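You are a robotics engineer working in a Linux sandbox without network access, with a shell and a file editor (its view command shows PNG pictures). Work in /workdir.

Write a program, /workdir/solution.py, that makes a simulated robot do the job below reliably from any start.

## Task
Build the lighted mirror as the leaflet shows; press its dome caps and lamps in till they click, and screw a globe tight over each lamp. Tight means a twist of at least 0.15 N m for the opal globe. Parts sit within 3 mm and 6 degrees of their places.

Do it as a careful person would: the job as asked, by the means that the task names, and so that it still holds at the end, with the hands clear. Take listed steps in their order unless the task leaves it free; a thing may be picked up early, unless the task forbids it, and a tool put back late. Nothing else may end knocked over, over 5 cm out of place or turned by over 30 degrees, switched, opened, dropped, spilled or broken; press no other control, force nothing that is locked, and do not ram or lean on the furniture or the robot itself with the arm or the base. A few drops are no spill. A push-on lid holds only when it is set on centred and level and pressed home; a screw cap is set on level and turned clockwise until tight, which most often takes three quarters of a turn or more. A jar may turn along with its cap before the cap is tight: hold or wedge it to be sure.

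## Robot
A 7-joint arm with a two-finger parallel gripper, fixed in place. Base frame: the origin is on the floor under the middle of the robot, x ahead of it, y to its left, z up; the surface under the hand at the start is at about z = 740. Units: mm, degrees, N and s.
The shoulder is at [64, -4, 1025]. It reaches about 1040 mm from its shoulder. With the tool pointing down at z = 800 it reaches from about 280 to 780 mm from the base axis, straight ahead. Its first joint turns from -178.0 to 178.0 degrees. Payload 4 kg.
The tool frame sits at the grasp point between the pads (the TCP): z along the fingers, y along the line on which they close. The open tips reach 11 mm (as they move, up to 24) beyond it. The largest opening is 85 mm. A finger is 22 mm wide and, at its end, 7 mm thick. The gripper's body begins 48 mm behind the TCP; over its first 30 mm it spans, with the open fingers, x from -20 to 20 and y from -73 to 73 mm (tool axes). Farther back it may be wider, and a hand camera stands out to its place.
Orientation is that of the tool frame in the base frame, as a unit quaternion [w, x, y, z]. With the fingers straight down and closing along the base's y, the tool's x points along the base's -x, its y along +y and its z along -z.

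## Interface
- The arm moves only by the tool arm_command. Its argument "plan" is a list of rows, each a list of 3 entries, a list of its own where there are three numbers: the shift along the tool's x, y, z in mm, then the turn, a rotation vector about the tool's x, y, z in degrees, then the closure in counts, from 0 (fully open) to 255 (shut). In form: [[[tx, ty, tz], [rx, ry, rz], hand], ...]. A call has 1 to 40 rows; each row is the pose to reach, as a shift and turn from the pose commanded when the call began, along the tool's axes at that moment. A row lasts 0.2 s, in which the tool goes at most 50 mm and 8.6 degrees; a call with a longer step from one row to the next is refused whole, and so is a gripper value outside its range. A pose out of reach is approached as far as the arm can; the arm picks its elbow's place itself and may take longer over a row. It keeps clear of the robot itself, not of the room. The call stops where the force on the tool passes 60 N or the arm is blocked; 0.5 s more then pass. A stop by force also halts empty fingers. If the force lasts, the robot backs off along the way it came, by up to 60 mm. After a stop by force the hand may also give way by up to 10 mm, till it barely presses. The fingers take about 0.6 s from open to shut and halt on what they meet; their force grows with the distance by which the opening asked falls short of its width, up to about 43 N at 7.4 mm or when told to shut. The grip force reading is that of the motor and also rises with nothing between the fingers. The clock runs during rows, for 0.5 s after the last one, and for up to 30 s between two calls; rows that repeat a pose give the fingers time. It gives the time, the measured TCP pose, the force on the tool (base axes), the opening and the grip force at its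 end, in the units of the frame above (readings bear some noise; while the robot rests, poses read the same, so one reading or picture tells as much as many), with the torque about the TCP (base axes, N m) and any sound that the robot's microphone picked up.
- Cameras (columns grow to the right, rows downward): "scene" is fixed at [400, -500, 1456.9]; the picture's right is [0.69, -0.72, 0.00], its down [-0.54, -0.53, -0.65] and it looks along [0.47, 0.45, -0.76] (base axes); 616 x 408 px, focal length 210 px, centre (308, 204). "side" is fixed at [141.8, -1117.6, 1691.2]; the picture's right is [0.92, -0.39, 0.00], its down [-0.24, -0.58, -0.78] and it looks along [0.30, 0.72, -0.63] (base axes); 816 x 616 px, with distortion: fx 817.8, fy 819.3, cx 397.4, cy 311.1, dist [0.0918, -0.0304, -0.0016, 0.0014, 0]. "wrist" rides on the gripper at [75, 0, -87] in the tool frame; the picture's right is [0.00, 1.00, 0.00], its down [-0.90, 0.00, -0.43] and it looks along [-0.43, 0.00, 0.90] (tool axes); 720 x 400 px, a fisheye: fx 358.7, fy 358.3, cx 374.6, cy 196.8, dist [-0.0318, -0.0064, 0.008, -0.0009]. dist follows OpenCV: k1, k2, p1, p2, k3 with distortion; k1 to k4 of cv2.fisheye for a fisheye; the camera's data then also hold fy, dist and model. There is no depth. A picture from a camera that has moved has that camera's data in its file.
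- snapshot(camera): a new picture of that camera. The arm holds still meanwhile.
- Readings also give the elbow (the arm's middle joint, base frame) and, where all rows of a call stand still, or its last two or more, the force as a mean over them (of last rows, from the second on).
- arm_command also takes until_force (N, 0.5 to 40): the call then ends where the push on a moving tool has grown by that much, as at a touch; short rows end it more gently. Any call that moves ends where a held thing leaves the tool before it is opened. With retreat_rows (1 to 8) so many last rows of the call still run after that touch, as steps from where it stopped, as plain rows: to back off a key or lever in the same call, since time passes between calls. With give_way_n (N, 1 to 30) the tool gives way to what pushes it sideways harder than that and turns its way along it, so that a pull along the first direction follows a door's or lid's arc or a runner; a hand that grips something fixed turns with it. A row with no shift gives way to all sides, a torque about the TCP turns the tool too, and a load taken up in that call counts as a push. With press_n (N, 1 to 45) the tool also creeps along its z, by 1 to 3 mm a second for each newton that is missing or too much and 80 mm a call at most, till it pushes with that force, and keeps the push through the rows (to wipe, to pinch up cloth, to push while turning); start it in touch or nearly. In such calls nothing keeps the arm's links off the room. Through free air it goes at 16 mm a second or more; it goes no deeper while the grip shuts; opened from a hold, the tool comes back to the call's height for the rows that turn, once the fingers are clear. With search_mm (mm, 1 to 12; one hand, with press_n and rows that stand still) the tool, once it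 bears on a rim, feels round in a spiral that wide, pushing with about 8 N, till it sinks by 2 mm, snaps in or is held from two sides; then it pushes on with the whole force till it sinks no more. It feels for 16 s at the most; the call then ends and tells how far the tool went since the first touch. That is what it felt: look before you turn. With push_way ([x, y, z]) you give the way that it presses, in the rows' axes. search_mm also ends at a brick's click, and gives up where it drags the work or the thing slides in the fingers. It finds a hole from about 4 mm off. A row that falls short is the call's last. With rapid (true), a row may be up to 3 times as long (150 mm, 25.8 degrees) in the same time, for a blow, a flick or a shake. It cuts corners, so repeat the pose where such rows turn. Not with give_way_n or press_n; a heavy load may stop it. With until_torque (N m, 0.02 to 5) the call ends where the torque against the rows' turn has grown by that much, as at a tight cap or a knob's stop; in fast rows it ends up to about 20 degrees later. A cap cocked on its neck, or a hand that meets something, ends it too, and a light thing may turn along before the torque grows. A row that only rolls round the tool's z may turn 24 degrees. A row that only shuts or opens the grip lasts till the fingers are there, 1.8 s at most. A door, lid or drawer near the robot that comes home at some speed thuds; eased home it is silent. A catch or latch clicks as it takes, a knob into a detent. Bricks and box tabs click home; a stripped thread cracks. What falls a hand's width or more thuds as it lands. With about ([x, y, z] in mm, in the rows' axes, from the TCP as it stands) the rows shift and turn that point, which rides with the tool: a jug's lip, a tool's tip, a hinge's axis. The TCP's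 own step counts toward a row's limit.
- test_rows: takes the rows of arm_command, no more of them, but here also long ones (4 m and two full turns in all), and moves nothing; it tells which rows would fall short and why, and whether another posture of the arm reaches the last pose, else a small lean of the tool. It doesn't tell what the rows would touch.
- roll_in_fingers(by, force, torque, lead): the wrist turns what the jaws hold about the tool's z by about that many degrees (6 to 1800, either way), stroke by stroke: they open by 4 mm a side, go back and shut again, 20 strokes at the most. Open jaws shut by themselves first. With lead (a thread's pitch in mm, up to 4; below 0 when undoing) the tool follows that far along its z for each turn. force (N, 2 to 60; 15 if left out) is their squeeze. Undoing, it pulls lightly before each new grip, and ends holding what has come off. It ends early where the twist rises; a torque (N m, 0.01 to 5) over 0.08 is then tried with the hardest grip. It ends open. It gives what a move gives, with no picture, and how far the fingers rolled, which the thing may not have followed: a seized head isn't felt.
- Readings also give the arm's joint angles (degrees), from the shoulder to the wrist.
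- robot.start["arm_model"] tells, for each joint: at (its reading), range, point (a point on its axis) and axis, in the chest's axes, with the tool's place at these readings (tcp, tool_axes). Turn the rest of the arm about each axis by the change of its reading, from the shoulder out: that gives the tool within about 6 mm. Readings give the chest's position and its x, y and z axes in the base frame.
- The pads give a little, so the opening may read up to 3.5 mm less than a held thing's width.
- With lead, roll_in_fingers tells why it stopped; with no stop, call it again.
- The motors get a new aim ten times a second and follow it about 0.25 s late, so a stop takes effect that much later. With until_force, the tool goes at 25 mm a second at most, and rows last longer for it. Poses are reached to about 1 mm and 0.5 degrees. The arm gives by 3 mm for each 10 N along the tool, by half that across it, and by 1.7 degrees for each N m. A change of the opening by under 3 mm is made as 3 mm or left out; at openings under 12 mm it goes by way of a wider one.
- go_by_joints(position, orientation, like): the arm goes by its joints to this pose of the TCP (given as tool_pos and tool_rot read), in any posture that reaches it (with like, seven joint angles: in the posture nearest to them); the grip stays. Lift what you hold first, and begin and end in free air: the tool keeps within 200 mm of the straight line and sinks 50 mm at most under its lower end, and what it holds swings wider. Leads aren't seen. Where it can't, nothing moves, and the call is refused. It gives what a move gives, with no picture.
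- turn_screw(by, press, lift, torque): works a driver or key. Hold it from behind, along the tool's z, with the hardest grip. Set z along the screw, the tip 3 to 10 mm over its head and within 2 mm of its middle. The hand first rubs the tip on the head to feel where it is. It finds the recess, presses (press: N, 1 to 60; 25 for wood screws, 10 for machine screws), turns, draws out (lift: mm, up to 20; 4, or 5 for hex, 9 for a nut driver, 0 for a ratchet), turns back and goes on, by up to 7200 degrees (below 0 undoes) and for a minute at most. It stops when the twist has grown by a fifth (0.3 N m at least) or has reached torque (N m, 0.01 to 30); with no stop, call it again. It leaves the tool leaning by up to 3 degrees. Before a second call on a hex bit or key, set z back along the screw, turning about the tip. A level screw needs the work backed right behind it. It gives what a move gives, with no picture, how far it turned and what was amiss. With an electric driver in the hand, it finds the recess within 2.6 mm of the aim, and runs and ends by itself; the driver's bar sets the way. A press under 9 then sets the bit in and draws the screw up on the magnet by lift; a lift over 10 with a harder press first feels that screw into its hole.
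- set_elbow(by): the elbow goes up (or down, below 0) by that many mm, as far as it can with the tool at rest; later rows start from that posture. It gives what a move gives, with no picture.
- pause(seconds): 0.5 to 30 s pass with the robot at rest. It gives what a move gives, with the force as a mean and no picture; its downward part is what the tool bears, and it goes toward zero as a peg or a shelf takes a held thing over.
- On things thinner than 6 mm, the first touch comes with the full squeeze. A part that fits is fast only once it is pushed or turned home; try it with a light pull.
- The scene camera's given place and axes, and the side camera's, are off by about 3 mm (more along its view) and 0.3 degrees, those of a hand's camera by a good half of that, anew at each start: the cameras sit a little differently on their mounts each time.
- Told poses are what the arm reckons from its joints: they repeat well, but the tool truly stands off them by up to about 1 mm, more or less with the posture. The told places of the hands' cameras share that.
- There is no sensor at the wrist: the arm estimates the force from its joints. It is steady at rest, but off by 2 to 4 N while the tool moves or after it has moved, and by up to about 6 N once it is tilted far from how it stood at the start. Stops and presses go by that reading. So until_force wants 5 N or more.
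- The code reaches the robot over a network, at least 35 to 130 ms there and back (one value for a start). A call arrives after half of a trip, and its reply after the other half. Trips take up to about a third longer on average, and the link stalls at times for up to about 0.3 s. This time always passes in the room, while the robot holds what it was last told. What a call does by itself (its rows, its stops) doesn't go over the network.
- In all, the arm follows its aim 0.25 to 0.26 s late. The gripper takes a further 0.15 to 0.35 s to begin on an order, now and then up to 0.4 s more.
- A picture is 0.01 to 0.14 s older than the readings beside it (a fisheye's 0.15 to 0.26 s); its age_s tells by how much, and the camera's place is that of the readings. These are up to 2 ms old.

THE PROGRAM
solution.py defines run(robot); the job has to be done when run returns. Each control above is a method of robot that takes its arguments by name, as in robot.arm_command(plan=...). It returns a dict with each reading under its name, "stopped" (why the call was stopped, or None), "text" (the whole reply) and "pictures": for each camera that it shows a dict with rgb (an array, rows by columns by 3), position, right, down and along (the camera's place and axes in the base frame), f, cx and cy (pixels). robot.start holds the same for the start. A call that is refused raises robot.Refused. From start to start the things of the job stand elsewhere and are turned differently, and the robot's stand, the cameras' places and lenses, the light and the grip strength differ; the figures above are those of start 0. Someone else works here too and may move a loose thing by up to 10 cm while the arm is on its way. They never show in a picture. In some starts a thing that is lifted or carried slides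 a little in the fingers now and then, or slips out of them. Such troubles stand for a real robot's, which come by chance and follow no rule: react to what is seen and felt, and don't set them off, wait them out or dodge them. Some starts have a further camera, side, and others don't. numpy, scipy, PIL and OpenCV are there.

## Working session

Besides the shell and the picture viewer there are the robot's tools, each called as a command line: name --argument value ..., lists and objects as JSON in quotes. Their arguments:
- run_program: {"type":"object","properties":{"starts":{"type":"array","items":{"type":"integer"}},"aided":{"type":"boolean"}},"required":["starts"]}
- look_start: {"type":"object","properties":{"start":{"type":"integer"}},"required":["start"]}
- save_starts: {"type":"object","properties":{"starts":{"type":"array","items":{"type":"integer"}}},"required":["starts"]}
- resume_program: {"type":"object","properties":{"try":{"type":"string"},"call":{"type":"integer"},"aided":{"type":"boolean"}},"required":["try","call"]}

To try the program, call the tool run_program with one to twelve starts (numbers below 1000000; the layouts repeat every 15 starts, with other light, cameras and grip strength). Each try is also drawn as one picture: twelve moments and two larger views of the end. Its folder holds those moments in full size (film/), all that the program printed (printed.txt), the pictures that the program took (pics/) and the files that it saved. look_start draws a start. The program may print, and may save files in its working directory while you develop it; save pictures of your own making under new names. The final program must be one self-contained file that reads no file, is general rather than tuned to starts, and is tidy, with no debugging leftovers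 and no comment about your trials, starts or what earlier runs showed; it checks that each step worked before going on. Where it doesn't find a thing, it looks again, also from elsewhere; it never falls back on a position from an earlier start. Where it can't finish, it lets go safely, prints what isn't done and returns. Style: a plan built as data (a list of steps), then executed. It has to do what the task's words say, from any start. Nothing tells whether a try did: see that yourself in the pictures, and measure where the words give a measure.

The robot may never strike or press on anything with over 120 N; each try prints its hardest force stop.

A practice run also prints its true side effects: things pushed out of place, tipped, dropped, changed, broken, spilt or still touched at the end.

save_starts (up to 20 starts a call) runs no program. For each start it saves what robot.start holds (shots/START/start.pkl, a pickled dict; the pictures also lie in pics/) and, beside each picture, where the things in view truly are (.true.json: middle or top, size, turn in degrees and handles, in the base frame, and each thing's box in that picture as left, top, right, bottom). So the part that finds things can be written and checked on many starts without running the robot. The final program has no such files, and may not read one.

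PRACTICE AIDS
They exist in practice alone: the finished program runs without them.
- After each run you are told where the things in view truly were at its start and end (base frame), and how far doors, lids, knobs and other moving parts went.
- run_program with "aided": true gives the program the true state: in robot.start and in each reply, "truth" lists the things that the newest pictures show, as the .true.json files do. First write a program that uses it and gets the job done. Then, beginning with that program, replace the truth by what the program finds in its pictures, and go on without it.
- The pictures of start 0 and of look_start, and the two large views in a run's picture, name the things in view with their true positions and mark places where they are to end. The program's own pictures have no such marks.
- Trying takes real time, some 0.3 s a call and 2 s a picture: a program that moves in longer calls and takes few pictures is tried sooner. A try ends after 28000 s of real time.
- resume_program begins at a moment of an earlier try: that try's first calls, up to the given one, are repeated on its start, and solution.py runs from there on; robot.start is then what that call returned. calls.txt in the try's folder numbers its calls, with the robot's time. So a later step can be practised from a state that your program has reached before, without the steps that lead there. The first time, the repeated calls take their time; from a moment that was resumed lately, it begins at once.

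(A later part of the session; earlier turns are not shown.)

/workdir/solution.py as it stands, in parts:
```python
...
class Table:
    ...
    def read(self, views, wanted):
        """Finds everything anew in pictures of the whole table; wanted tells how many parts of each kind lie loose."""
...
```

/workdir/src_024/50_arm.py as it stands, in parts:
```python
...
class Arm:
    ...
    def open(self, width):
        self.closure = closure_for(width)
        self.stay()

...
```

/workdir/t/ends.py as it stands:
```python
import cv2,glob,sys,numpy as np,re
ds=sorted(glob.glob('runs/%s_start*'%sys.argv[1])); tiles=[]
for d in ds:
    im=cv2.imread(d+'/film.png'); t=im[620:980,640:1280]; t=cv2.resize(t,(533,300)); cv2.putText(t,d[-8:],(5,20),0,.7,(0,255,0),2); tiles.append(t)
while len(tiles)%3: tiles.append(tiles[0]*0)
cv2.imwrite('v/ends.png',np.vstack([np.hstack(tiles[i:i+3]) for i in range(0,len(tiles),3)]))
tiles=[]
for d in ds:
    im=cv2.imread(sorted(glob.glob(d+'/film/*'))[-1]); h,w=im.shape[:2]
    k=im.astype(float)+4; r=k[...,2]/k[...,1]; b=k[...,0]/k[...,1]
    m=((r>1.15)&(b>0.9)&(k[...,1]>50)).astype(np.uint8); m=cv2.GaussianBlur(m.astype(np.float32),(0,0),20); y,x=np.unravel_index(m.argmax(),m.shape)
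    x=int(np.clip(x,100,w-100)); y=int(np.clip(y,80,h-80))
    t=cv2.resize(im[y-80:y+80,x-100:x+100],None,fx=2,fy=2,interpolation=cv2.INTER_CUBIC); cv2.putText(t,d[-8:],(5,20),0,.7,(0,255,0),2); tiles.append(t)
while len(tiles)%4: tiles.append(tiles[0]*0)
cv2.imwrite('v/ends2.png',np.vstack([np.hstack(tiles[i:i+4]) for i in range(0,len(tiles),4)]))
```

```bash
cd /workdir && ./mk.sh && cp solution.py cand_027.py && cp final_024.py solution.py && python3 - <<'P'
import ast,re,collections
s=open('/workdir/cand_027.py').read(); t=ast.parse(s)
names=collections.Counter(re.findall(r'[A-Za-z_]\w*',s))
for n in ast.walk(t):
    if isinstance(n,(ast.FunctionDef,ast.ClassDef)) and names[n.name]<2: print('unused def',n.name)
    if isinstance(n,ast.Name) and isinstance(n.ctx,ast.Store) and names[n.id]<2: print('unused name',n.id)
    if isinstance(n,ast.Attribute) and isinstance(n.ctx,ast.Store) and names[n.attr]<2: print('unused attr',n.attr)
    if isinstance(n,(ast.Import,ast.ImportFrom)):
        for a in n.names:
            if names[(a.asname or a.name).split('.')[0]]<2: print('unused import',a.name)
print(len(s.splitlines()), [w for w in ('truth','open(','pickle','trial','TODO','debug','log(') if w in s])
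P
grep -n "open(" cand_027.py | head; cat src/00_head.py src/05_sizes.py src/50_arm.py
```

```text
unused def run
2237 ['open(']
1422:    def open(self, width):
1428:        self.open(width - 11 if width > 20 else 0)
1967:        self.arm.open(width + gap)
2085:        arm.open(self.hold.width + 9)
2176:            arm.open(arm.width + 8)
"""Builds the lighted mirror: pane, dome caps, capsule lamps, opal globes.

Lengths are in mm, angles in degrees, and a pose is a 4 x 4 matrix in the base frame.
"""
import copy
import itertools
import math
from dataclasses import dataclass, replace
from functools import cached_property, lru_cache

import cv2
import numpy as np
from scipy import ndimage
from scipy.optimize import least_squares
from scipy.spatial.transform import Rotation


class Trouble(Exception):
    """A step did not work."""
# ---------------------------------------------------------------- sizes

UPPER_ARM, FOREARM, WRIST_TO_TCP = 420.8, 314.3, 309.5
FULL_SPAN = 735.0                       # from the shoulder to the wrist of the stretched arm
PAD_HALF, PAD_LENGTH = 11.0, 37.5
LENS_RADIUS, PALM_ROW = 1.0, 0.47       # where the fisheye's picture ends, in focal lengths from its centre
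PITCHES = np.arange(-45, 61, 7.5)       # at which the hand can work close to the table
LOW_PITCHES = np.arange(45, 76, 7.5)    # at which it can reach in under something

# The frame's axes: x away from the switch, z up from the table.
TABLE_GUESS = 740.0
FRAME_HALF, FRAME_TOP, PANEL_HALF = (120, 150), 22.0, (90.1, 70.1)
PINS = [(80, 60), (80, -60), (-80, 60), (-80, -60)]
SOCKETS = [(82, -114), (82, 114), (0, -114), (0, 114), (-82, -114), (-82, 114)]
PIN_TOP = SOCKET_TOP = 34.0
SEAT_HEIGHT = 26.0                      # of the foot of a cap, lamp or globe that is home
PANE_HALF, PANE_THICK = (95, 75), 4.0
BOSS_AT, BOSS_RADIUS, BOSS_TOP = -41.0, 24.8, 22.0
BOARD_HALF, BOARD_TOP = (114, 114), 8.0
RIB_AT, RIB_HALF, RIB_TOP = 54.0, (5, 66), 16.0     # the pane lies on two ribs of its board
RACK_HALF, RACK_TOP, RACK_TO_TRAY = (9.2, 102.3), 20.0, 81.0
PEGS = [(x, y) for x in (4, 78) for y in (-74, 0, 74)]
LEAFLET_HALF, LEAFLET_FOOT, LEAFLET_LENGTH, LEAFLET_LEAN, LEAFLET_THICK = 210.0, 192.0, 303.0, 28.0, 5.0
THREAD_PITCH, THREAD_ANGLE = 2.0, 1090.0

# Tints: how much more red and blue than the wood a thing holds.
WHITE, PINK, GOLD, YELLOW = (-0.09, 0.22), (0.07, 0.29), (0.15, -0.4), (0.10, -0.47)
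CLOTH_RED = -0.27                       # only the blue cloth holds less red than this
# ---------------------------------------------------------------- the arm

def closure_for(width):
    return int(round(np.clip((85.0 - width) * 3.0, 0, 255)))


class Arm:
    """Moves the tool to poses in the base frame. Rows count from the commanded pose, so that is tracked."""

    def __init__(self, robot):
        self.robot = robot
        self.state = robot.start
        self.aim = self.pose
        self.aim_samples = 1
        self.clicks = 0
        self.closure = closure_for(self.width)
        self.camera = Camera(robot.start["pictures"]["wrist"], self.pose)
        self.shoulder = np.add(robot.start["chest position"], robot.start["arm_model"]["point"][0]) * [1, 1, 0]
        self.shoulder[2] = robot.start["chest position"][2]

    @property
    def pose(self):
        w, x, y, z = self.state["tool_rot"]
        pose = shift(*self.state["tool_pos"])
        pose[:3, :3] = Rotation.from_quat([x, y, z, w]).as_matrix()
        return pose

    @property
    def width(self):
        return self.state["width"]

    @property
    def stopped(self):
        return self.state["stopped"] or ""

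    @property
    def joints(self):
        return self.state["joint angles"]

    def look(self):
        picture = self.robot.snapshot(camera="wrist")["pictures"]["wrist"]
        return View(self.camera, picture["rgb"], self.pose, self.width)

    def aimed(self, point, distance, heading, pitch):
        """The pose at which the camera looks straight at a point."""
        turn = hand_turn(heading, pitch)
        return shift(*(point - apply(turn @ self.camera.mount, (0, 0, distance)))) @ turn

    # -- reach

    def wrist_of(self, pose):
        return pose[..., :3, 3] - WRIST_TO_TCP * pose[..., :3, 2] - self.shoulder

    def strain(self, poses):
        """How near poses come to the arm's limits: 0 is easy, over 1 is out of reach."""
        wrist = self.wrist_of(poses)
        span = np.linalg.norm(wrist, axis=-1, keepdims=True)
        along = wrist / span
        across = UP - along * along[..., 2:]
        across /= np.linalg.norm(across, axis=-1, keepdims=True)
        foot = np.clip((UPPER_ARM ** 2 - FOREARM ** 2 + span ** 2) / (2 * span), -UPPER_ARM, UPPER_ARM)
        forearm = wrist - along * foot - across * np.sqrt(UPPER_ARM ** 2 - foot ** 2)
        forearm /= np.linalg.norm(forearm, axis=-1, keepdims=True)
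        x, y, z = (poses[..., :3, i] for i in range(3))
        bend = np.degrees(np.arccos(np.clip((forearm * z).sum(-1), -1, 1)))
        sideways = np.cross(across, along)
        hinge = np.cross(forearm, z) + 0.3 * sideways
        roll = np.degrees(np.arctan2((hinge * x).sum(-1), -(hinge * y).sum(-1)))
        twist = np.degrees(np.arccos(np.clip((hinge * sideways).sum(-1) / np.linalg.norm(hinge, axis=-1), -1, 1)))
        heading = np.degrees(np.arctan2(x[..., 1] + y[..., 0], x[..., 0] - y[..., 1])
                             - np.arctan2(wrist[..., 1], wrist[..., 0]))
        span = span[..., 0]
        return np.maximum.reduce([(span - 620) / (FULL_SPAN - 620), (400 - span) / 90, (bend - 80) / 25,
                                  (30 - bend) / 40, (np.abs(roll) - 105) / 45, (np.abs(wrap(heading)) - 120) / 45,
                                  (twist - 70) / 40, np.zeros_like(span)])

    @property
    def awkward(self):
        """Whether the arm has drifted far from its plain posture."""
        return self.state["elbow"][2] < self.shoulder[2] + 60 or (self.joints[5] < -20 and abs(self.joints[4]) > 90)

    def reaches(self, *goals):
        """Whether the arm can go straight through these poses in its present posture."""
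        poses = [self.aim]
        for goal in goals:
            poses += self.path(poses[-1], goal, 90.0, 16.0)
        picks = np.unique(np.linspace(1, len(poses) - 1, 40).round().astype(int))
        plan, turn = [], np.zeros(3)
        for step in (inverse(self.aim) @ poses[i] for i in picks):
            short = turn_of(step)
            turn = min(short, short * (1 - 360 / max(norm(short), 1)), key=lambda option: norm(option - turn))
            plan.append([step[:3, 3].tolist(), turn.tolist(), self.closure])
        return "would fall short" not in self.robot.test_rows(plan=plan)["text"]

    def eased(self, pose, span=FULL_SPAN):
        """The pose, leant about the TCP as little as brings the wrist within span of the shoulder."""
        for _ in range(3):
            wrist = self.wrist_of(pose)
            axis = np.cross(pose[:3, 2], wrist) / norm(wrist)
            if norm(wrist) > span and norm(axis) > 0.3:
                lean = math.degrees((norm(wrist) - span) / WRIST_TO_TCP) / norm(axis) ** 2
                pose = turned_at(pose, rot(axis * lean), pose[:3, 3])
        return pose

    def path(self, start, goal, step=45.0, turn=8.0):
        """Poses from start to goal; the hand turns the way round that its last joint allows."""
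        (lean0, heading0), (lean1, heading1) = lean_and_heading(start), lean_and_heading(goal)
        side0, side1 = bearing(self.wrist_of(start)), bearing(self.wrist_of(goal))
        roll0 = wrap(heading0 - side0)
        if abs(roll0) > 150 and abs(self.joints[6]) > 100:
            roll0 = self.joints[6] + wrap(roll0 - self.joints[6])
        spin = wrap(heading1 - heading0)
        if abs(spin) > 10:
            spin = wrap(heading1 - side1) + side1 - roll0 - side0
        way = goal[:3, 3] - start[:3, 3]
        count = max(1, math.ceil(norm(way) / step), math.ceil(math.hypot(norm(lean1 - lean0), spin) / turn))
        while True:
            poses = [self.eased(shift(*(start[:3, 3] + way * t)) @ rot(lean0 + (lean1 - lean0) * t)
                                @ hand_turn(heading0 + spin * t)) for t in np.arange(count + 1) / count]
            if max(norm(turn_of(a.T @ b)) for a, b in zip(poses, poses[1:])) <= turn + 0.01:
                return poses[1:]
            count += 1

    # -- moves

    def rows(self, rows, **options):
        """One call of arm_command; rows are (shift, turn) pairs."""
        plan = [[[float(v) for v in way], [float(v) for v in turn], self.closure] for way, turn in rows]
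        self.state = self.robot.arm_command(plan=plan, **options)
        self.clicks += any(line.startswith("heard") and ("snap" in line or "click" in line)
                           for line in self.state["text"].splitlines())
        way, turn = rows[-1]
        if "on the row's line" in self.state["text"] and norm(way) > 1 and norm(turn) < 2:
            share = np.dot(way, (inverse(self.aim) @ self.pose)[:3, 3]) / np.dot(way, way)
            self.aim, self.aim_samples = self.aim @ nudge(share * np.concatenate(rows[-1])), min(self.aim_samples, 2)
        elif self.stopped or "press_n" in options:
            self.aim, self.aim_samples = self.pose, 0
        else:
            self.aim = self.aim @ nudge(np.concatenate(rows[-1]))

    def _learn_aim(self):
        """In free air the tool stands at the commanded pose but for friction, which averages out."""
        miss = inverse(self.aim) @ self.pose
        if norm(miss[:3, 3]) > 2.5 or norm(turn_of(miss)) > 1.5:
            self.aim_samples = 0
        self.aim_samples += 1
        self.aim = self.aim @ nudge(np.concatenate([miss[:3, 3], turn_of(miss)]) * max(1 / self.aim_samples, 0.2))

    def follow(self, poses, rest=2, **options):
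        """Goes through poses in as few calls as will do; returns False where a call was stopped."""
        poses = list(poses) + [poses[-1]] * rest
        while poses:
            rows, base = [], inverse(self.aim)
            for pose in poses[:40]:
                local = base @ pose
                way, turn = local[:3, 3], turn_of(local)
                last_way, last_turn = rows[-1] if rows else (np.zeros(3), np.zeros(3))
                if rows and (norm(turn - last_turn) > 8.5 or norm(way - last_way) > 49.5):
                    break
                rows.append((way, turn))
            self.rows(rows, **options)
            if self.stopped:
                return False
            poses = poses[len(rows):]
        return True

    def move(self, *goals, step=40.0):
        """Straight moves through free air, easing round the corners."""
        for corners in (goals, goals[-1:]):
            poses = [self.aim]
            for corner in corners:
                poses += self.path(poses[-1], corner, step, 7.5)
                poses.append(poses[-1])
            if not self.follow(poses[1:], rest=1):
                raise Trouble(f"the arm {self.stopped}")
            miss = inverse(self.aim) @ self.pose
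            self._learn_aim()
            if norm(miss[:3, 3]) < 8 and norm(turn_of(miss)) < 4:
                return
        raise Trouble("the arm fell short of a pose")

    def rise(self, by, step=15.0):
        self.move(raised(self.aim, by), step=step)

    def lower(self, goal, beyond, force=7.0, gently=7.0):
        """Sinks to goal, or up to so far beyond, until it touches. Gives the height over goal at which it ended."""
        near = raised(goal, min(gently, self.aim[2, 3] - goal[2, 3]))
        poses = self.path(self.aim, near, 5.0) + self.path(near, raised(goal, -beyond), 1.3)
        if not self.follow(poses, rest=1, until_force=force) and "as was asked" not in self.stopped:
            raise Trouble(f"the arm {self.stopped}")
        return self.pose[2, 3] - goal[2, 3]

    def press(self, force):
        """Pushes straight down, from a touch, up to this force."""
        self.lower(self.aim, 0.8 * force + 6, force - np.clip(self.state["force"][2], 0, force - 6))

    def search(self, force, width):
        """Feels for a hole under what the hand holds."""
        self.stay(10, press_n=force, search_mm=width, push_way=(-self.aim[2, :3]).tolist())

    def roll(self, angle):
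        """Turns the hand about its own axis."""
        turns = np.linspace(0, angle, math.ceil(abs(angle) / 20) + 1)[1:]
        self.rows([(np.zeros(3), turn * UP) for turn in [*turns, angle]])
        if self.stopped:
            raise Trouble(f"the arm {self.stopped}")

    def lift_elbow(self):
        """Takes the elbow back up where it has drifted to a side."""
        if abs(self.joints[2]) > 30:
            self.state = self.robot.set_elbow(by=300)

    def unscrew(self, angle):
        """Turns what the fingers stand round anticlockwise until it comes off its thread."""
        self.state = self.robot.roll_in_fingers(by=-angle, lead=-THREAD_PITCH, force=30)
        self.aim, self.aim_samples = self.pose, 0

    def go_by_joints(self, goal):
        """Goes to a pose in the plain posture, elbow up."""
        side = bearing(self.wrist_of(goal))
        x, y, z, w = Rotation.from_matrix(goal[:3, :3]).as_quat()
        like = [side, 20.0, 0.0, 90.0, 0.0, 60.0, wrap(lean_and_heading(goal)[1] - side)]
        self.state = self.robot.go_by_joints(position=goal[:3, 3].tolist(), orientation=[w, x, y, z], like=like)
        self.aim, self.aim_samples = (self.pose, 0) if self.stopped else (goal, 2)

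    def stay(self, rows=1, **options):
        self.rows([(np.zeros(3), np.zeros(3))] * rows, **options)

    def open(self, width):
        self.closure = closure_for(width)
        self.stay()

    def grip(self, width):
        """Grips a thing of this width with full force, and yet stops short of anything much thinner."""
        self.open(width - 11 if width > 20 else 0)
```

```bash
cd /workdir && cp cand_027.py solution.py && python3 -m py_compile solution.py
```

```text
(no output)
```

run_program --starts '[300,301,302,303,304,305,307,310,311,312,313,314]'

```text
start 300: the program ran to its end; ended at 1606 s after 832 calls; force stops 0; side effects: none; picture: runs/027_start300/film.png
truly, at the start (base frame, mm): mirror frame middle [619.0, -105.0, 757.0], turned -90.0 degrees; mirror pane middle [595.0, -370.0, 767.0], turned -90.0 degrees; dome cap middle [686.0, -543.0, 747.0], turned -87.0 degrees; dome cap middle [765.0, -417.0, 747.0], turned 152.0 degrees; dome cap middle [421.0, -501.0, 747.0], turned -66.0 degrees; dome cap middle [820.0, -344.0, 747.0], turned -104.0 degrees; capsule lamp middle [766.0, 193.0, 747.0], turned 166.0 degrees; capsule lamp middle [622.0, 338.0, 747.0], turned 171.0 degrees; capsule lamp middle [692.0, 329.0, 747.0], turned -45.0 degrees; capsule lamp middle [451.0, -26.0, 747.0], turned 151.0 degrees; capsule lamp middle [757.0, 244.0, 747.0], turned -69.0 degrees; capsule lamp middle [497.0, 313.0, 755.0], turned -33.0 degrees; opal globe middle [612.0, 272.0, 771.0], turned -90.0 degrees; opal globe middle [613.0, 198.0, 771.0], turned -90.0 degrees; opal globe middle [437.0, 80.0, 763.0], turned 170.0 degrees; opal globe middle [583.0, 119.0, 771.0], turned -146.0 degrees
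truly, at the end (base frame, mm): mirror frame middle [617.0, -105.0, 757.0], turned -90.0 degrees; mirror pane middle [616.0, -104.0, 773.0], turned -90.0 degrees; dome cap middle [537.0, -45.0, 773.0], turned -29.0 degrees; dome cap middle [697.0, -165.0, 773.0], turned 167.0 degrees; dome cap middle [697.0, -45.0, 773.0], turned 82.0 degrees; dome cap middle [537.0, -165.0, 773.0], turned -165.0 degrees; capsule lamp middle [699.0, 9.0, 782.0], turned 89.0 degrees; capsule lamp middle [534.0, -219.0, 782.0], turned -91.0 degrees; capsule lamp middle [616.0, -219.0, 782.0], turned 90.0 degrees; capsule lamp middle [698.0, -219.0, 782.0], turned 88.0 degrees; capsule lamp middle [535.0, 9.0, 782.0], turned -91.0 degrees; capsule lamp middle [617.0, 9.0, 782.0], turned 89.0 degrees; opal globe middle [617.0, 9.0, 789.0], turned -34.0 degrees; opal globe middle [616.0, -219.0, 789.0], turned -26.0 degrees; opal globe middle [534.0, -219.0, 789.0], turned -6.0 degrees; opal globe middle [699.0, 9.0, 789.0], turned -35.0 degrees
Trouble: what the hand held has slipped out.
The mirror is built.

start 301: the program ran to its end; ended at 1524 s after 834 calls; force stops 0; side effects: none; picture: runs/027_start301/film.png
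truly, at the start (base frame, mm): mirror frame middle [596.0, -106.0, 757.0], turned -90.0 degrees; mirror pane middle [595.0, -370.0, 767.0], turned -90.0 degrees; dome cap middle [586.0, -556.0, 747.0], turned -80.0 degrees; dome cap middle [473.0, -544.0, 747.0], turned -86.0 degrees; dome cap middle [387.0, -255.0, 747.0], turned 41.0 degrees; dome cap middle [802.0, -364.0, 747.0], turned -17.0 degrees; capsule lamp middle [680.0, 217.0, 755.0], turned -54.0 degrees; capsule lamp middle [736.0, 104.0, 747.0], turned -93.0 degrees; capsule lamp middle [492.0, 322.0, 747.0], turned -151.0 degrees; capsule lamp middle [471.0, 192.0, 747.0], turned 127.0 degrees; capsule lamp middle [622.0, 333.0, 747.0], turned -24.0 degrees; capsule lamp middle [476.0, 285.0, 751.0], turned -180.0 degrees; opal globe middle [605.0, 264.0, 771.0], turned -90.0 degrees; opal globe middle [605.0, 190.0, 771.0], turned -90.0 degrees; opal globe middle [693.0, 92.0, 771.0], turned 177.0 degrees; opal globe middle [697.0, 303.0, 771.0], turned -157.0 degrees
truly, at the end (base frame, mm): mirror frame middle [594.0, -105.0, 757.0], turned -91.0 degrees; mirror pane middle [595.0, -106.0, 773.0], turned -91.0 degrees; dome cap middle [515.0, -45.0, 773.0], turned 116.0 degrees; dome cap middle [674.0, -166.0, 773.0], turned -100.0 degrees; dome cap middle [675.0, -46.0, 773.0], turned 174.0 degrees; dome cap middle [514.0, -165.0, 773.0], turned -75.0 degrees; capsule lamp middle [595.0, 9.0, 782.0], turned 88.0 degrees; capsule lamp middle [513.0, 9.0, 782.0], turned 91.0 degrees; capsule lamp middle [511.0, -219.0, 782.0], turned 89.0 degrees; capsule lamp middle [677.0, 8.0, 782.0], turned -91.0 degrees; capsule lamp middle [675.0, -220.0, 782.0], turned 88.0 degrees; capsule lamp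 middle [593.0, -219.0, 782.0], turned 87.0 degrees; opal globe middle [675.0, -220.0, 789.0], turned -28.0 degrees; opal globe middle [593.0, -219.0, 789.0], turned 3.0 degrees; opal globe middle [677.0, 8.0, 789.0], turned -73.0 degrees; opal globe middle [595.0, 9.0, 789.0], turned -49.0 degrees
Trouble: the pane does not go onto the pins.
The mirror is built.

start 302: the program ran to its end; ended at 1419 s after 749 calls; force stops 0; side effects: none; picture: runs/027_start302/film.png
truly, at the start (base frame, mm): mirror frame middle [600.0, -5.0, 757.0], turned -90.0 degrees; mirror pane middle [595.0, -270.0, 767.0], turned -90.0 degrees; dome cap middle [619.0, -394.0, 755.0], turned 91.0 degrees; dome cap middle [419.0, -257.0, 747.0], turned 88.0 degrees; dome cap middle [601.0, -480.0, 747.0], turned -155.0 degrees; dome cap middle [409.0, -197.0, 747.0], turned -45.0 degrees; capsule lamp middle [429.0, 212.0, 747.0], turned 36.0 degrees; capsule lamp middle [519.0, 165.0, 751.0], turned -72.0 degrees; capsule lamp middle [472.0, 305.0, 747.0], turned 105.0 degrees; capsule lamp middle [628.0, 452.0, 747.0], turned 149.0 degrees; capsule lamp middle [440.0, 261.0, 747.0], turned -161.0 degrees; capsule lamp middle [672.0, 327.0, 755.0], turned -121.0 degrees; opal globe middle [605.0, 364.0, 771.0], turned -90.0 degrees; opal globe middle [605.0, 290.0, 771.0], turned -90.0 degrees; opal globe middle [532.0, 472.0, 763.0], turned 95.0 degrees; opal globe middle [356.0, 277.0, 763.0], turned 146.0 degrees
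truly, at the end (base frame, mm): mirror frame middle [599.0, -5.0, 757.0], turned -90.0 degrees; mirror pane middle [600.0, -5.0, 773.0], turned -90.0 degrees; dome cap middle [520.0, 56.0, 773.0], turned -179.0 degrees; dome cap middle [680.0, 55.0, 773.0], turned 88.0 degrees; dome cap middle [519.0, -64.0, 773.0], turned 40.0 degrees; dome cap middle [679.0, -65.0, 773.0], turned 75.0 degrees; capsule lamp middle [681.0, -119.0, 782.0], turned 89.0 degrees; capsule lamp middle [518.0, 110.0, 782.0], turned -90.0 degrees; capsule lamp middle [517.0, -118.0, 782.0], turned 90.0 degrees; capsule lamp middle [600.0, 109.0, 782.0], turned -90.0 degrees; capsule lamp middle [682.0, 109.0, 782.0], turned 90.0 degrees; capsule lamp middle [599.0, -119.0, 782.0], turned 90.0 degrees; opal globe middle [599.0, -119.0, 789.0], turned 6.0 degrees; opal globe middle [681.0, -119.0, 789.0], turned -26.0 degrees; opal globe middle [517.0, -118.0, 789.0], turned 147.0 degrees; opal globe middle [682.0, 109.0, 789.0], turned -89.0 degrees
The mirror is built.

start 303: the program ran to its end; ended at 1633 s after 841 calls; force stops 0; side effects: none; picture: runs/027_start303/film.png
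truly, at the start (base frame, mm): mirror frame middle [649.0, -152.0, 757.0], turned -85.0 degrees; mirror pane middle [662.0, -422.0, 767.0], turned -92.0 degrees; dome cap middle [747.0, -525.0, 755.0], turned -27.0 degrees; dome cap middle [452.0, -560.0, 747.0], turned 123.0 degrees; dome cap middle [428.0, -295.0, 747.0], turned 71.0 degrees; dome cap middle [548.0, -607.0, 747.0], turned 96.0 degrees; capsule lamp middle [729.0, 188.0, 755.0], turned -88.0 degrees; capsule lamp middle [474.0, 219.0, 747.0], turned -115.0 degrees; capsule lamp middle [548.0, 290.0, 747.0], turned -61.0 degrees; capsule lamp middle [500.0, 109.0, 747.0], turned -141.0 degrees; capsule lamp middle [547.0, 175.0, 755.0], turned -79.0 degrees; capsule lamp middle [510.0, 220.0, 747.0], turned 106.0 degrees; opal globe middle [655.0, 214.0, 771.0], turned -90.0 degrees; opal globe middle [655.0, 140.0, 771.0], turned -90.0 degrees; opal globe middle [387.0, 81.0, 763.0], turned 45.0 degrees; opal globe middle [375.0, -10.0, 763.0], turned -92.0 degrees
truly, at the end (base frame, mm): mirror frame middle [648.0, -151.0, 757.0], turned -85.0 degrees; mirror pane middle [648.0, -151.0, 773.0], turned -85.0 degrees; dome cap middle [573.0, -218.0, 773.0], turned -171.0 degrees; dome cap middle [733.0, -204.0, 773.0], turned 174.0 degrees; dome cap middle [722.0, -84.0, 773.0], turned -164.0 degrees; dome cap middle [562.0, -99.0, 773.0], turned -165.0 degrees; capsule lamp middle [576.0, -272.0, 782.0], turned 95.0 degrees; capsule lamp middle [637.0, -38.0, 782.0], turned -85.0 degrees; capsule lamp middle [658.0, -265.0, 782.0], turned 95.0 degrees; capsule lamp middle [719.0, -30.0, 782.0], turned -84.0 degrees; capsule lamp middle [556.0, -45.0, 782.0], turned 96.0 degrees; capsule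 lamp middle [739.0, -257.0, 782.0], turned 95.0 degrees; opal globe middle [658.0, -265.0, 789.0], turned -5.0 degrees; opal globe middle [719.0, -30.0, 789.0], turned -3.0 degrees; opal globe middle [576.0, -272.0, 789.0], turned -125.0 degrees; opal globe middle [556.0, -45.0, 789.0], turned 22.0 degrees
Trouble: the capsule lamp did not click.
The mirror is built.

start 304: the program ran to its end; ended at 1518 s after 838 calls; force stops 0; side effects: none; picture: runs/027_start304/film.png
truly, at the start (base frame, mm): mirror frame middle [622.0, -195.0, 757.0], turned -91.0 degrees; mirror pane middle [595.0, -470.0, 767.0], turned -90.0 degrees; dome cap middle [410.0, -496.0, 747.0], turned 13.0 degrees; dome cap middle [823.0, -550.0, 747.0], turned -97.0 degrees; dome cap middle [452.0, -337.0, 747.0], turned -54.0 degrees; dome cap middle [706.0, -651.0, 747.0], turned 74.0 degrees; capsule lamp middle [542.0, 5.0, 755.0], turned 1.0 degrees; capsule lamp middle [735.0, 65.0, 747.0], turned 176.0 degrees; capsule lamp middle [777.0, 27.0, 747.0], turned 163.0 degrees; capsule lamp middle [464.0, 7.0, 747.0], turned -139.0 degrees; capsule lamp middle [613.0, -8.0, 755.0], turned -5.0 degrees; capsule lamp middle [734.0, 112.0, 747.0], turned 151.0 degrees; opal globe middle [605.0, 164.0, 771.0], turned -90.0 degrees; opal globe middle [605.0, 90.0, 771.0], turned -90.0 degrees; opal globe middle [796.0, 199.0, 763.0], turned 132.0 degrees; opal globe middle [368.0, 209.0, 763.0], turned 131.0 degrees
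truly, at the end (base frame, mm): mirror frame middle [621.0, -195.0, 757.0], turned -91.0 degrees; mirror pane middle [622.0, -195.0, 773.0], turned -91.0 degrees; dome cap middle [703.0, -137.0, 773.0], turned -3.0 degrees; dome cap middle [700.0, -257.0, 773.0], turned 141.0 degrees; dome cap middle [543.0, -133.0, 773.0], turned 34.0 degrees; dome cap middle [540.0, -253.0, 773.0], turned 133.0 degrees; capsule lamp middle [542.0, -79.0, 782.0], turned 89.0 degrees; capsule lamp middle [701.0, -311.0, 782.0], turned -90.0 degrees; capsule lamp middle [537.0, -307.0, 782.0], turned 89.0 degrees; capsule lamp middle [619.0, -309.0, 782.0], turned -95.0 degrees; capsule lamp middle [624.0, -81.0, 782.0], turned 87.0 degrees; capsule lamp middle [706.0, -83.0, 782.0], turned -88.0 degrees; opal globe middle [624.0, -81.0, 789.0], turned -12.0 degrees; opal globe middle [537.0, -307.0, 789.0], turned -10.0 degrees; opal globe middle [701.0, -311.0, 789.0], turned -123.0 degrees; opal globe middle [542.0, -79.0, 789.0], turned -121.0 degrees
Trouble: the arm stopped in row 8: the held thing left the tool; the commanded pose is now the measured one.
The mirror is built.

start 305: the program ran to its end; ended at 1359 s after 746 calls; force stops 0; side effects: none; picture: runs/027_start305/film.png
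truly, at the start (base frame, mm): mirror frame middle [433.0, -444.0, 757.0], turned -134.0 degrees; mirror pane middle [230.0, -612.0, 767.0], turned -135.0 degrees; dome cap middle [120.0, -495.0, 747.0], turned 119.0 degrees; dome cap middle [346.0, -757.0, 747.0], turned 107.0 degrees; dome cap middle [67.0, -675.0, 747.0], turned 2.0 degrees; dome cap middle [-19.0, -594.0, 747.0], turned 109.0 degrees; capsule lamp middle [490.0, -179.0, 751.0], turned 109.0 degrees; capsule lamp middle [780.0, -312.0, 747.0], turned 153.0 degrees; capsule lamp middle [655.0, -330.0, 755.0], turned -20.0 degrees; capsule lamp middle [523.0, -138.0, 747.0], turned 64.0 degrees; capsule lamp middle [484.0, -274.0, 747.0], turned -136.0 degrees; capsule lamp middle [594.0, -53.0, 747.0], turned 92.0 degrees; opal globe middle [685.0, -170.0, 771.0], turned -135.0 degrees; opal globe middle [633.0, -223.0, 771.0], turned -135.0 degrees; opal globe middle [596.0, -299.0, 771.0], turned -64.0 degrees; opal globe middle [866.0, -118.0, 761.0], turned -73.0 degrees
truly, at the end (base frame, mm): mirror frame middle [432.0, -443.0, 757.0], turned -133.0 degrees; mirror pane middle [432.0, -444.0, 773.0], turned -133.0 degrees; dome cap middle [531.0, -454.0, 773.0], turned -120.0 degrees; dome cap middle [333.0, -432.0, 773.0], turned 169.0 degrees; dome cap middle [415.0, -345.0, 773.0], turned -131.0 degrees; dome cap middle [449.0, -542.0, 773.0], turned 129.0 degrees; capsule lamp middle [414.0, -582.0, 782.0], turned 47.0 degrees; capsule lamp middle [354.0, -526.0, 782.0], turned -133.0 degrees; capsule lamp middle [510.0, -360.0, 782.0], turned -134.0 degrees; capsule lamp middle [294.0, -470.0, 782.0], turned 45.0 degrees; capsule lamp middle [450.0, -304.0, 782.0], turned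 45.0 degrees; capsule lamp middle [570.0, -416.0, 782.0], turned 47.0 degrees; opal globe middle [570.0, -416.0, 789.0], turned -53.0 degrees; opal globe middle [354.0, -526.0, 789.0], turned -84.0 degrees; opal globe middle [414.0, -582.0, 789.0], turned -13.0 degrees; opal globe middle [450.0, -304.0, 789.0], turned -6.0 degrees
The mirror is built.

start 307: the program ran to its end; ended at 1723 s after 952 calls; force stops 0; side effects: none; picture: runs/027_start307/film.png
truly, at the start (base frame, mm): mirror frame middle [569.0, -103.0, 757.0], turned -90.0 degrees; mirror pane middle [609.0, -372.0, 767.0], turned -89.0 degrees; dome cap middle [467.0, -372.0, 747.0], turned 13.0 degrees; dome cap middle [613.0, -475.0, 755.0], turned 128.0 degrees; dome cap middle [443.0, -564.0, 747.0], turned -26.0 degrees; dome cap middle [738.0, -450.0, 747.0], turned 159.0 degrees; capsule lamp middle [691.0, 221.0, 755.0], turned 180.0 degrees; capsule lamp middle [443.0, 183.0, 747.0], turned -129.0 degrees; capsule lamp middle [755.0, 233.0, 747.0], turned -97.0 degrees; capsule lamp middle [501.0, 341.0, 747.0], turned 46.0 degrees; capsule lamp middle [756.0, 165.0, 747.0], turned 151.0 degrees; capsule lamp middle [653.0, 209.0, 755.0], turned 22.0 degrees; opal globe middle [605.0, 264.0, 771.0], turned -90.0 degrees; opal globe middle [605.0, 190.0, 771.0], turned -90.0 degrees; opal globe middle [347.0, 156.0, 763.0], turned 77.0 degrees; opal globe middle [699.0, 296.0, 771.0], turned -173.0 degrees
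truly, at the end (base frame, mm): mirror frame middle [568.0, -103.0, 757.0], turned -90.0 degrees; mirror pane middle [569.0, -103.0, 773.0], turned -90.0 degrees; dome cap middle [488.0, -163.0, 773.0], turned 5.0 degrees; dome cap middle [648.0, -163.0, 773.0], turned -145.0 degrees; dome cap middle [648.0, -43.0, 773.0], turned 66.0 degrees; dome cap middle [488.0, -43.0, 773.0], turned 97.0 degrees; capsule lamp middle [568.0, -217.0, 782.0], turned 90.0 degrees; capsule lamp middle [650.0, 11.0, 782.0], turned -89.0 degrees; capsule lamp middle [650.0, -217.0, 782.0], turned 90.0 degrees; capsule lamp middle [486.0, 11.0, 782.0], turned 89.0 degrees; capsule lamp middle [568.0, 11.0, 782.0], turned 91.0 degrees; capsule lamp middle [486.0, -217.0, 782.0], turned 90.0 degrees; opal globe middle [650.0, -217.0, 789.0], turned -25.0 degrees; opal globe middle [568.0, -217.0, 789.0], turned 5.0 degrees; opal globe middle [486.0, -217.0, 789.0], turned 171.0 degrees; opal globe middle [486.0, 11.0, 789.0], turned -64.0 degrees
Trouble: could not get a good hold of a capsule lamp.
The mirror is built.

start 310: the program ran to its end; ended at 1741 s after 945 calls; force stops 0; side effects: none; picture: runs/027_start310/film.png
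truly, at the start (base frame, mm): mirror frame middle [600.0, -5.0, 757.0], turned -90.0 degrees; mirror pane middle [595.0, -270.0, 767.0], turned -90.0 degrees; dome cap middle [806.0, -308.0, 747.0], turned -100.0 degrees; dome cap middle [450.0, -472.0, 747.0], turned 51.0 degrees; dome cap middle [426.0, -143.0, 747.0], turned -32.0 degrees; dome cap middle [458.0, -423.0, 747.0], turned -159.0 degrees; capsule lamp middle [553.0, 279.0, 755.0], turned -22.0 degrees; capsule lamp middle [588.0, 267.0, 755.0], turned -93.0 degrees; capsule lamp middle [445.0, 395.0, 747.0], turned 45.0 degrees; capsule lamp middle [457.0, 368.0, 747.0], turned -22.0 degrees; capsule lamp middle [458.0, 58.0, 747.0], turned 83.0 degrees; capsule lamp middle [463.0, 289.0, 747.0], turned 97.0 degrees; opal globe middle [605.0, 364.0, 771.0], turned -90.0 degrees; opal globe middle [605.0, 290.0, 771.0], turned -90.0 degrees; opal globe middle [870.0, 221.0, 763.0], turned 142.0 degrees; opal globe middle [837.0, 362.0, 763.0], turned -116.0 degrees
truly, at the end (base frame, mm): mirror frame middle [599.0, -5.0, 757.0], turned -90.0 degrees; mirror pane middle [599.0, -5.0, 773.0], turned -90.0 degrees; dome cap middle [518.0, -65.0, 773.0], turned -110.0 degrees; dome cap middle [679.0, 55.0, 773.0], turned 53.0 degrees; dome cap middle [519.0, 55.0, 773.0], turned 57.0 degrees; dome cap middle [678.0, -65.0, 773.0], turned -128.0 degrees; capsule lamp middle [517.0, 109.0, 782.0], turned 90.0 degrees; capsule lamp middle [599.0, 109.0, 782.0], turned -90.0 degrees; capsule lamp middle [680.0, -119.0, 782.0], turned 89.0 degrees; capsule lamp middle [516.0, -119.0, 782.0], turned 90.0 degrees; capsule lamp middle [681.0, 109.0, 782.0], turned -92.0 degrees; opal globe middle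 [680.0, -119.0, 789.0], turned 19.0 degrees; opal globe middle [681.0, 109.0, 789.0], turned 3.0 degrees; opal globe middle [517.0, 109.0, 789.0], turned -2.0 degrees; opal globe middle [516.0, -119.0, 789.0], turned 174.0 degrees; opal globe middle [599.0, 109.0, 789.0], turned 1.0 degrees
Trouble: the dome cap is not where it was.
Trouble: the capsule lamp did not click.
The mirror is built.

start 311: the program ran to its end; ended at 1367 s after 749 calls; force stops 0; side effects: none; picture: runs/027_start311/film.png
truly, at the start (base frame, mm): mirror frame middle [569.0, 41.0, 757.0], turned -88.0 degrees; mirror pane middle [595.0, -220.0, 767.0], turned -90.0 degrees; dome cap middle [727.0, -137.0, 747.0], turned -135.0 degrees; dome cap middle [578.0, -395.0, 747.0], turned -145.0 degrees; dome cap middle [405.0, -160.0, 747.0], turned -139.0 degrees; dome cap middle [821.0, -280.0, 747.0], turned -57.0 degrees; capsule lamp middle [656.0, 228.0, 755.0], turned 47.0 degrees; capsule lamp middle [597.0, 229.0, 755.0], turned -142.0 degrees; capsule lamp middle [477.0, 466.0, 747.0], turned 119.0 degrees; capsule lamp middle [586.0, 290.0, 755.0], turned 88.0 degrees; capsule lamp middle [460.0, 393.0, 747.0], turned 66.0 degrees; capsule lamp middle [725.0, 232.0, 747.0], turned -9.0 degrees; opal globe middle [605.0, 414.0, 771.0], turned -90.0 degrees; opal globe middle [605.0, 340.0, 771.0], turned -90.0 degrees; opal globe middle [844.0, 328.0, 763.0], turned -154.0 degrees; opal globe middle [531.0, 521.0, 763.0], turned -108.0 degrees
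truly, at the end (base frame, mm): mirror frame middle [567.0, 42.0, 757.0], turned -89.0 degrees; mirror pane middle [568.0, 42.0, 773.0], turned -89.0 degrees; dome cap middle [485.0, 100.0, 773.0], turned -44.0 degrees; dome cap middle [645.0, 104.0, 773.0], turned -47.0 degrees; dome cap middle [488.0, -20.0, 773.0], turned 34.0 degrees; capsule lamp middle [570.0, -72.0, 782.0], turned -89.0 degrees; capsule lamp middle [646.0, 158.0, 782.0], turned -88.0 degrees; capsule lamp middle [488.0, -74.0, 782.0], turned 92.0 degrees; capsule lamp middle [652.0, -70.0, 782.0], turned 91.0 degrees; capsule lamp middle [564.0, 156.0, 782.0], turned -88.0 degrees; capsule lamp middle [482.0, 154.0, 782.0], turned 91.0 degrees; opal globe middle [564.0, 156.0, 789.0], turned -113.0 degrees; opal globe middle [570.0, -72.0, 789.0], turned -22.0 degrees; opal globe middle [482.0, 154.0, 789.0], turned -57.0 degrees; opal globe middle [488.0, -74.0, 789.0], turned 5.0 degrees; opal globe middle [646.0, 158.0, 789.0], turned 31.0 degrees
The mirror is built.

start 312: the program ran to its end; ended at 2062 s after 1206 calls; force stops 0; side effects: none; picture: runs/027_start312/film.png
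truly, at the start (base frame, mm): mirror frame middle [600.0, 45.0, 757.0], turned -90.0 degrees; mirror pane middle [595.0, -220.0, 767.0], turned -90.0 degrees; dome cap middle [421.0, -209.0, 747.0], turned 144.0 degrees; dome cap middle [644.0, -419.0, 747.0], turned 21.0 degrees; dome cap middle [503.0, -448.0, 747.0], turned 33.0 degrees; dome cap middle [674.0, -381.0, 747.0], turned 42.0 degrees; capsule lamp middle [498.0, 299.0, 755.0], turned 61.0 degrees; capsule lamp middle [690.0, 430.0, 755.0], turned -63.0 degrees; capsule lamp middle [739.0, 328.0, 747.0], turned 69.0 degrees; capsule lamp middle [447.0, 305.0, 747.0], turned 92.0 degrees; capsule lamp middle [456.0, 410.0, 747.0], turned -134.0 degrees; capsule lamp middle [453.0, 122.0, 747.0], turned 126.0 degrees; opal globe middle [605.0, 414.0, 771.0], turned -90.0 degrees; opal globe middle [605.0, 340.0, 771.0], turned -90.0 degrees; opal globe middle [600.0, 240.0, 771.0], turned 52.0 degrees; opal globe middle [362.0, 190.0, 763.0], turned -163.0 degrees
truly, at the end (base frame, mm): mirror frame middle [600.0, 45.0, 757.0], turned -90.0 degrees; mirror pane middle [601.0, 45.0, 773.0], turned -90.0 degrees; dome cap middle [680.0, 106.0, 773.0], turned -65.0 degrees; dome cap middle [521.0, -15.0, 773.0], turned -159.0 degrees; dome cap middle [681.0, -14.0, 773.0], turned -11.0 degrees; dome cap middle [520.0, 105.0, 773.0], turned -139.0 degrees; capsule lamp middle [518.0, 159.0, 782.0], turned 90.0 degrees; capsule lamp middle [519.0, -69.0, 782.0], turned -89.0 degrees; capsule lamp middle [600.0, 159.0, 782.0], turned 89.0 degrees; capsule lamp middle [683.0, -68.0, 782.0], turned 89.0 degrees; capsule lamp middle [682.0, 160.0, 782.0], turned 88.0 degrees; capsule lamp middle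 [601.0, -69.0, 782.0], turned -91.0 degrees; opal globe middle [519.0, -69.0, 789.0], turned -26.0 degrees; opal globe middle [601.0, -69.0, 789.0], turned -11.0 degrees; opal globe middle [682.0, 160.0, 789.0], turned 177.0 degrees; opal globe middle [600.0, 159.0, 789.0], turned 26.0 degrees
Trouble: could not get a good hold of a capsule lamp.
Trouble: what the hand held has slipped out.
Trouble: what the hand held has slipped out.
The mirror is built.

start 313: the program ran to its end; ended at 1521 s after 813 calls; force stops 0; side effects: none; picture: runs/027_start313/film.png
truly, at the start (base frame, mm): mirror frame middle [564.0, -111.0, 757.0], turned -91.0 degrees; mirror pane middle [601.0, -380.0, 767.0], turned -90.0 degrees; dome cap middle [372.0, -413.0, 747.0], turned 22.0 degrees; dome cap middle [634.0, -501.0, 755.0], turned -6.0 degrees; dome cap middle [494.0, -485.0, 755.0], turned 56.0 degrees; dome cap middle [458.0, -411.0, 747.0], turned 0.0 degrees; capsule lamp middle [836.0, 170.0, 747.0], turned -24.0 degrees; capsule lamp middle [676.0, 288.0, 755.0], turned -137.0 degrees; capsule lamp middle [765.0, 294.0, 747.0], turned -153.0 degrees; capsule lamp middle [458.0, 175.0, 747.0], turned -95.0 degrees; capsule lamp middle [673.0, 46.0, 747.0], turned 98.0 degrees; capsule lamp middle [496.0, 173.0, 755.0], turned 16.0 degrees; opal globe middle [605.0, 264.0, 771.0], turned -90.0 degrees; opal globe middle [605.0, 190.0, 771.0], turned -90.0 degrees; opal globe middle [682.0, 141.0, 771.0], turned -81.0 degrees; opal globe middle [585.0, 355.0, 763.0], turned -78.0 degrees
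truly, at the end (base frame, mm): mirror frame middle [564.0, -110.0, 757.0], turned -92.0 degrees; mirror pane middle [563.0, -110.0, 773.0], turned -92.0 degrees; dome cap middle [642.0, -173.0, 773.0], turned -69.0 degrees; dome cap middle [482.0, -167.0, 773.0], turned 79.0 degrees; dome cap middle [486.0, -47.0, 773.0], turned 142.0 degrees; dome cap middle [646.0, -53.0, 773.0], turned 88.0 degrees; capsule lamp middle [478.0, -221.0, 782.0], turned -92.0 degrees; capsule lamp middle [650.0, 1.0, 782.0], turned -92.0 degrees; capsule lamp middle [642.0, -227.0, 782.0], turned -92.0 degrees; capsule lamp middle [560.0, -224.0, 782.0], turned 89.0 degrees; capsule lamp middle [487.0, 7.0, 782.0], turned -93.0 degrees; capsule lamp middle [568.0, 4.0, 782.0], turned 87.0 degrees; opal globe middle [478.0, -221.0, 789.0], turned 5.0 degrees; opal globe middle [642.0, -227.0, 789.0], turned -29.0 degrees; opal globe middle [650.0, 1.0, 789.0], turned 28.0 degrees; opal globe middle [560.0, -224.0, 789.0], turned -31.0 degrees
The mirror is built.

start 314: the program ran to its end; ended at 1803 s after 1007 calls; force stops 0; side effects: none; picture: runs/027_start314/film.png
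truly, at the start (base frame, mm): mirror frame middle [597.0, -103.0, 757.0], turned -93.0 degrees; mirror pane middle [595.0, -370.0, 767.0], turned -90.0 degrees; dome cap middle [403.0, -548.0, 747.0], turned -164.0 degrees; dome cap middle [307.0, -416.0, 747.0], turned -89.0 degrees; dome cap middle [533.0, -507.0, 755.0], turned 15.0 degrees; dome cap middle [851.0, -434.0, 747.0], turned -13.0 degrees; capsule lamp middle [492.0, 323.0, 747.0], turned 100.0 degrees; capsule lamp middle [609.0, 367.0, 747.0], turned 47.0 degrees; capsule lamp middle [611.0, 318.0, 747.0], turned -163.0 degrees; capsule lamp middle [454.0, 335.0, 747.0], turned -166.0 degrees; capsule lamp middle [553.0, 345.0, 747.0], turned 119.0 degrees; capsule lamp middle [662.0, 244.0, 755.0], turned 33.0 degrees; opal globe middle [605.0, 264.0, 771.0], turned -90.0 degrees; opal globe middle [605.0, 190.0, 771.0], turned -90.0 degrees; opal globe middle [838.0, 98.0, 761.0], turned 26.0 degrees; opal globe middle [849.0, 165.0, 763.0], turned -30.0 degrees
truly, at the end (base frame, mm): mirror frame middle [597.0, -103.0, 757.0], turned -93.0 degrees; mirror pane middle [598.0, -103.0, 773.0], turned -93.0 degrees; dome cap middle [674.0, -166.0, 773.0], turned -17.0 degrees; dome cap middle [680.0, -46.0, 773.0], turned 170.0 degrees; dome cap middle [520.0, -39.0, 773.0], turned 102.0 degrees; dome cap middle [514.0, -159.0, 773.0], turned 153.0 degrees; capsule lamp middle [510.0, -213.0, 782.0], turned -93.0 degrees; capsule lamp middle [685.0, 7.0, 782.0], turned -90.0 degrees; capsule lamp middle [521.0, 15.0, 782.0], turned -92.0 degrees; capsule lamp middle [592.0, -216.0, 782.0], turned -92.0 degrees; capsule lamp middle [674.0, -220.0, 782.0], turned 87.0 degrees; capsule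 lamp middle [603.0, 11.0, 782.0], turned -93.0 degrees; opal globe middle [674.0, -220.0, 789.0], turned -28.0 degrees; opal globe middle [592.0, -216.0, 789.0], turned -80.0 degrees; opal globe middle [521.0, 15.0, 789.0], turned -65.0 degrees; opal globe middle [510.0, -213.0, 789.0], turned 166.0 degrees
Trouble: the arm stopped in row 10: the held thing left the tool; the commanded pose is now the measured one.
Trouble: the globe does not go over the lamp.
Trouble: the globe does not go over the lamp.
The mirror is built.
```

```bash
cd /workdir && cp cand_027.py final_027.py && timeout 200 python3 t/ends.py 027; ls runs/027_start311 runs/027_start311/film; ls runs/027_start311/pics | tail -4; head -c 1500 runs/027_start311/calls.txt; echo; tail -5 runs/027_start311/calls.txt | cut -c1-300
```

```text
runs/027_start311:
calls.txt
film
film.png
pics
printed.txt
solution.py

runs/027_start311/film:
00_0s.png
01_39s.png
02_104s.png
03_169s.png
04_237s.png
05_331s.png
06_460s.png
07_644s.png
08_843s.png
09_1038s.png
10_1214s.png
11_1367s.png
763_wrist.json
763_wrist.png
766_wrist.json
766_wrist.png
1 7.7 s go_by_joints
2 8.4 s arm_command
3 8.5 s snapshot
4 13.2 s arm_command
5 16.7 s go_by_joints
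6 16.8 s snapshot
7 19.3 s arm_command
8 19.4 s snapshot
9 22.2 s arm_command
10 22.2 s snapshot
11 25.0 s arm_command
12 25.0 s snapshot
13 27.0 s arm_command
14 27.1 s snapshot
15 29.5 s arm_command
16 29.5 s snapshot
17 31.9 s arm_command
18 32.0 s snapshot
19 34.3 s arm_command
20 34.4 s snapshot
21 36.4 s arm_command
22 36.5 s snapshot
23 38.6 s arm_command
24 38.7 s snapshot
25 40.9 s arm_command
26 41.0 s snapshot
27 43.1 s arm_command
28 43.2 s snapshot
29 74.0 s set_elbow
30 74.2 s test_rows
31 77.1 s arm_command
32 77.2 s snapshot
33 79.5 s set_elbow
34 79.6 s test_rows
35 81.9 s arm_command
36 82.0 s snapshot
37 83.3 s arm_command
38 86.3 s arm_command
39 87.6 s arm_command
40 89.4 s arm_command
41 89.5 s test_rows
42 92.7 s arm_command
43 92.7 s snapshot
44 94.2 s arm_command
45 98.2 s arm_command
46 99.5 s arm_command
47 101.5 s arm_command
48 101.6 s snapshot
49 104.0 s test_rows
50 106.8 s arm_command
51 106.9 s snapshot
52 107.0 s test_rows
53 109.0 s arm_command
54 109.1 s snapshot
55 110.2 s test_rows
56 113.8 s arm_command
57 113.8 s snapshot
58 115.1 s arm_command
59 118.0 s arm_command
60 119.6 s arm_command
61 121.2 s arm_command
62 121.2 s snapshot
63 121.4 s test_rows
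64 125.8 s arm_command
65 125.8 s snapshot
66 127.0 s arm_command
67 130.2 s arm_command
68 133.9 s arm_command
69 135.0 s arm_command
70 136.6 s arm_command
71 138.1 s test_rows
72 142.1 
745 1360.7 s arm_command
746 1361.7 s arm_command
747 1362.9 s arm_command
748 1364.4 s arm_command
749 1366.8 s arm_command
```

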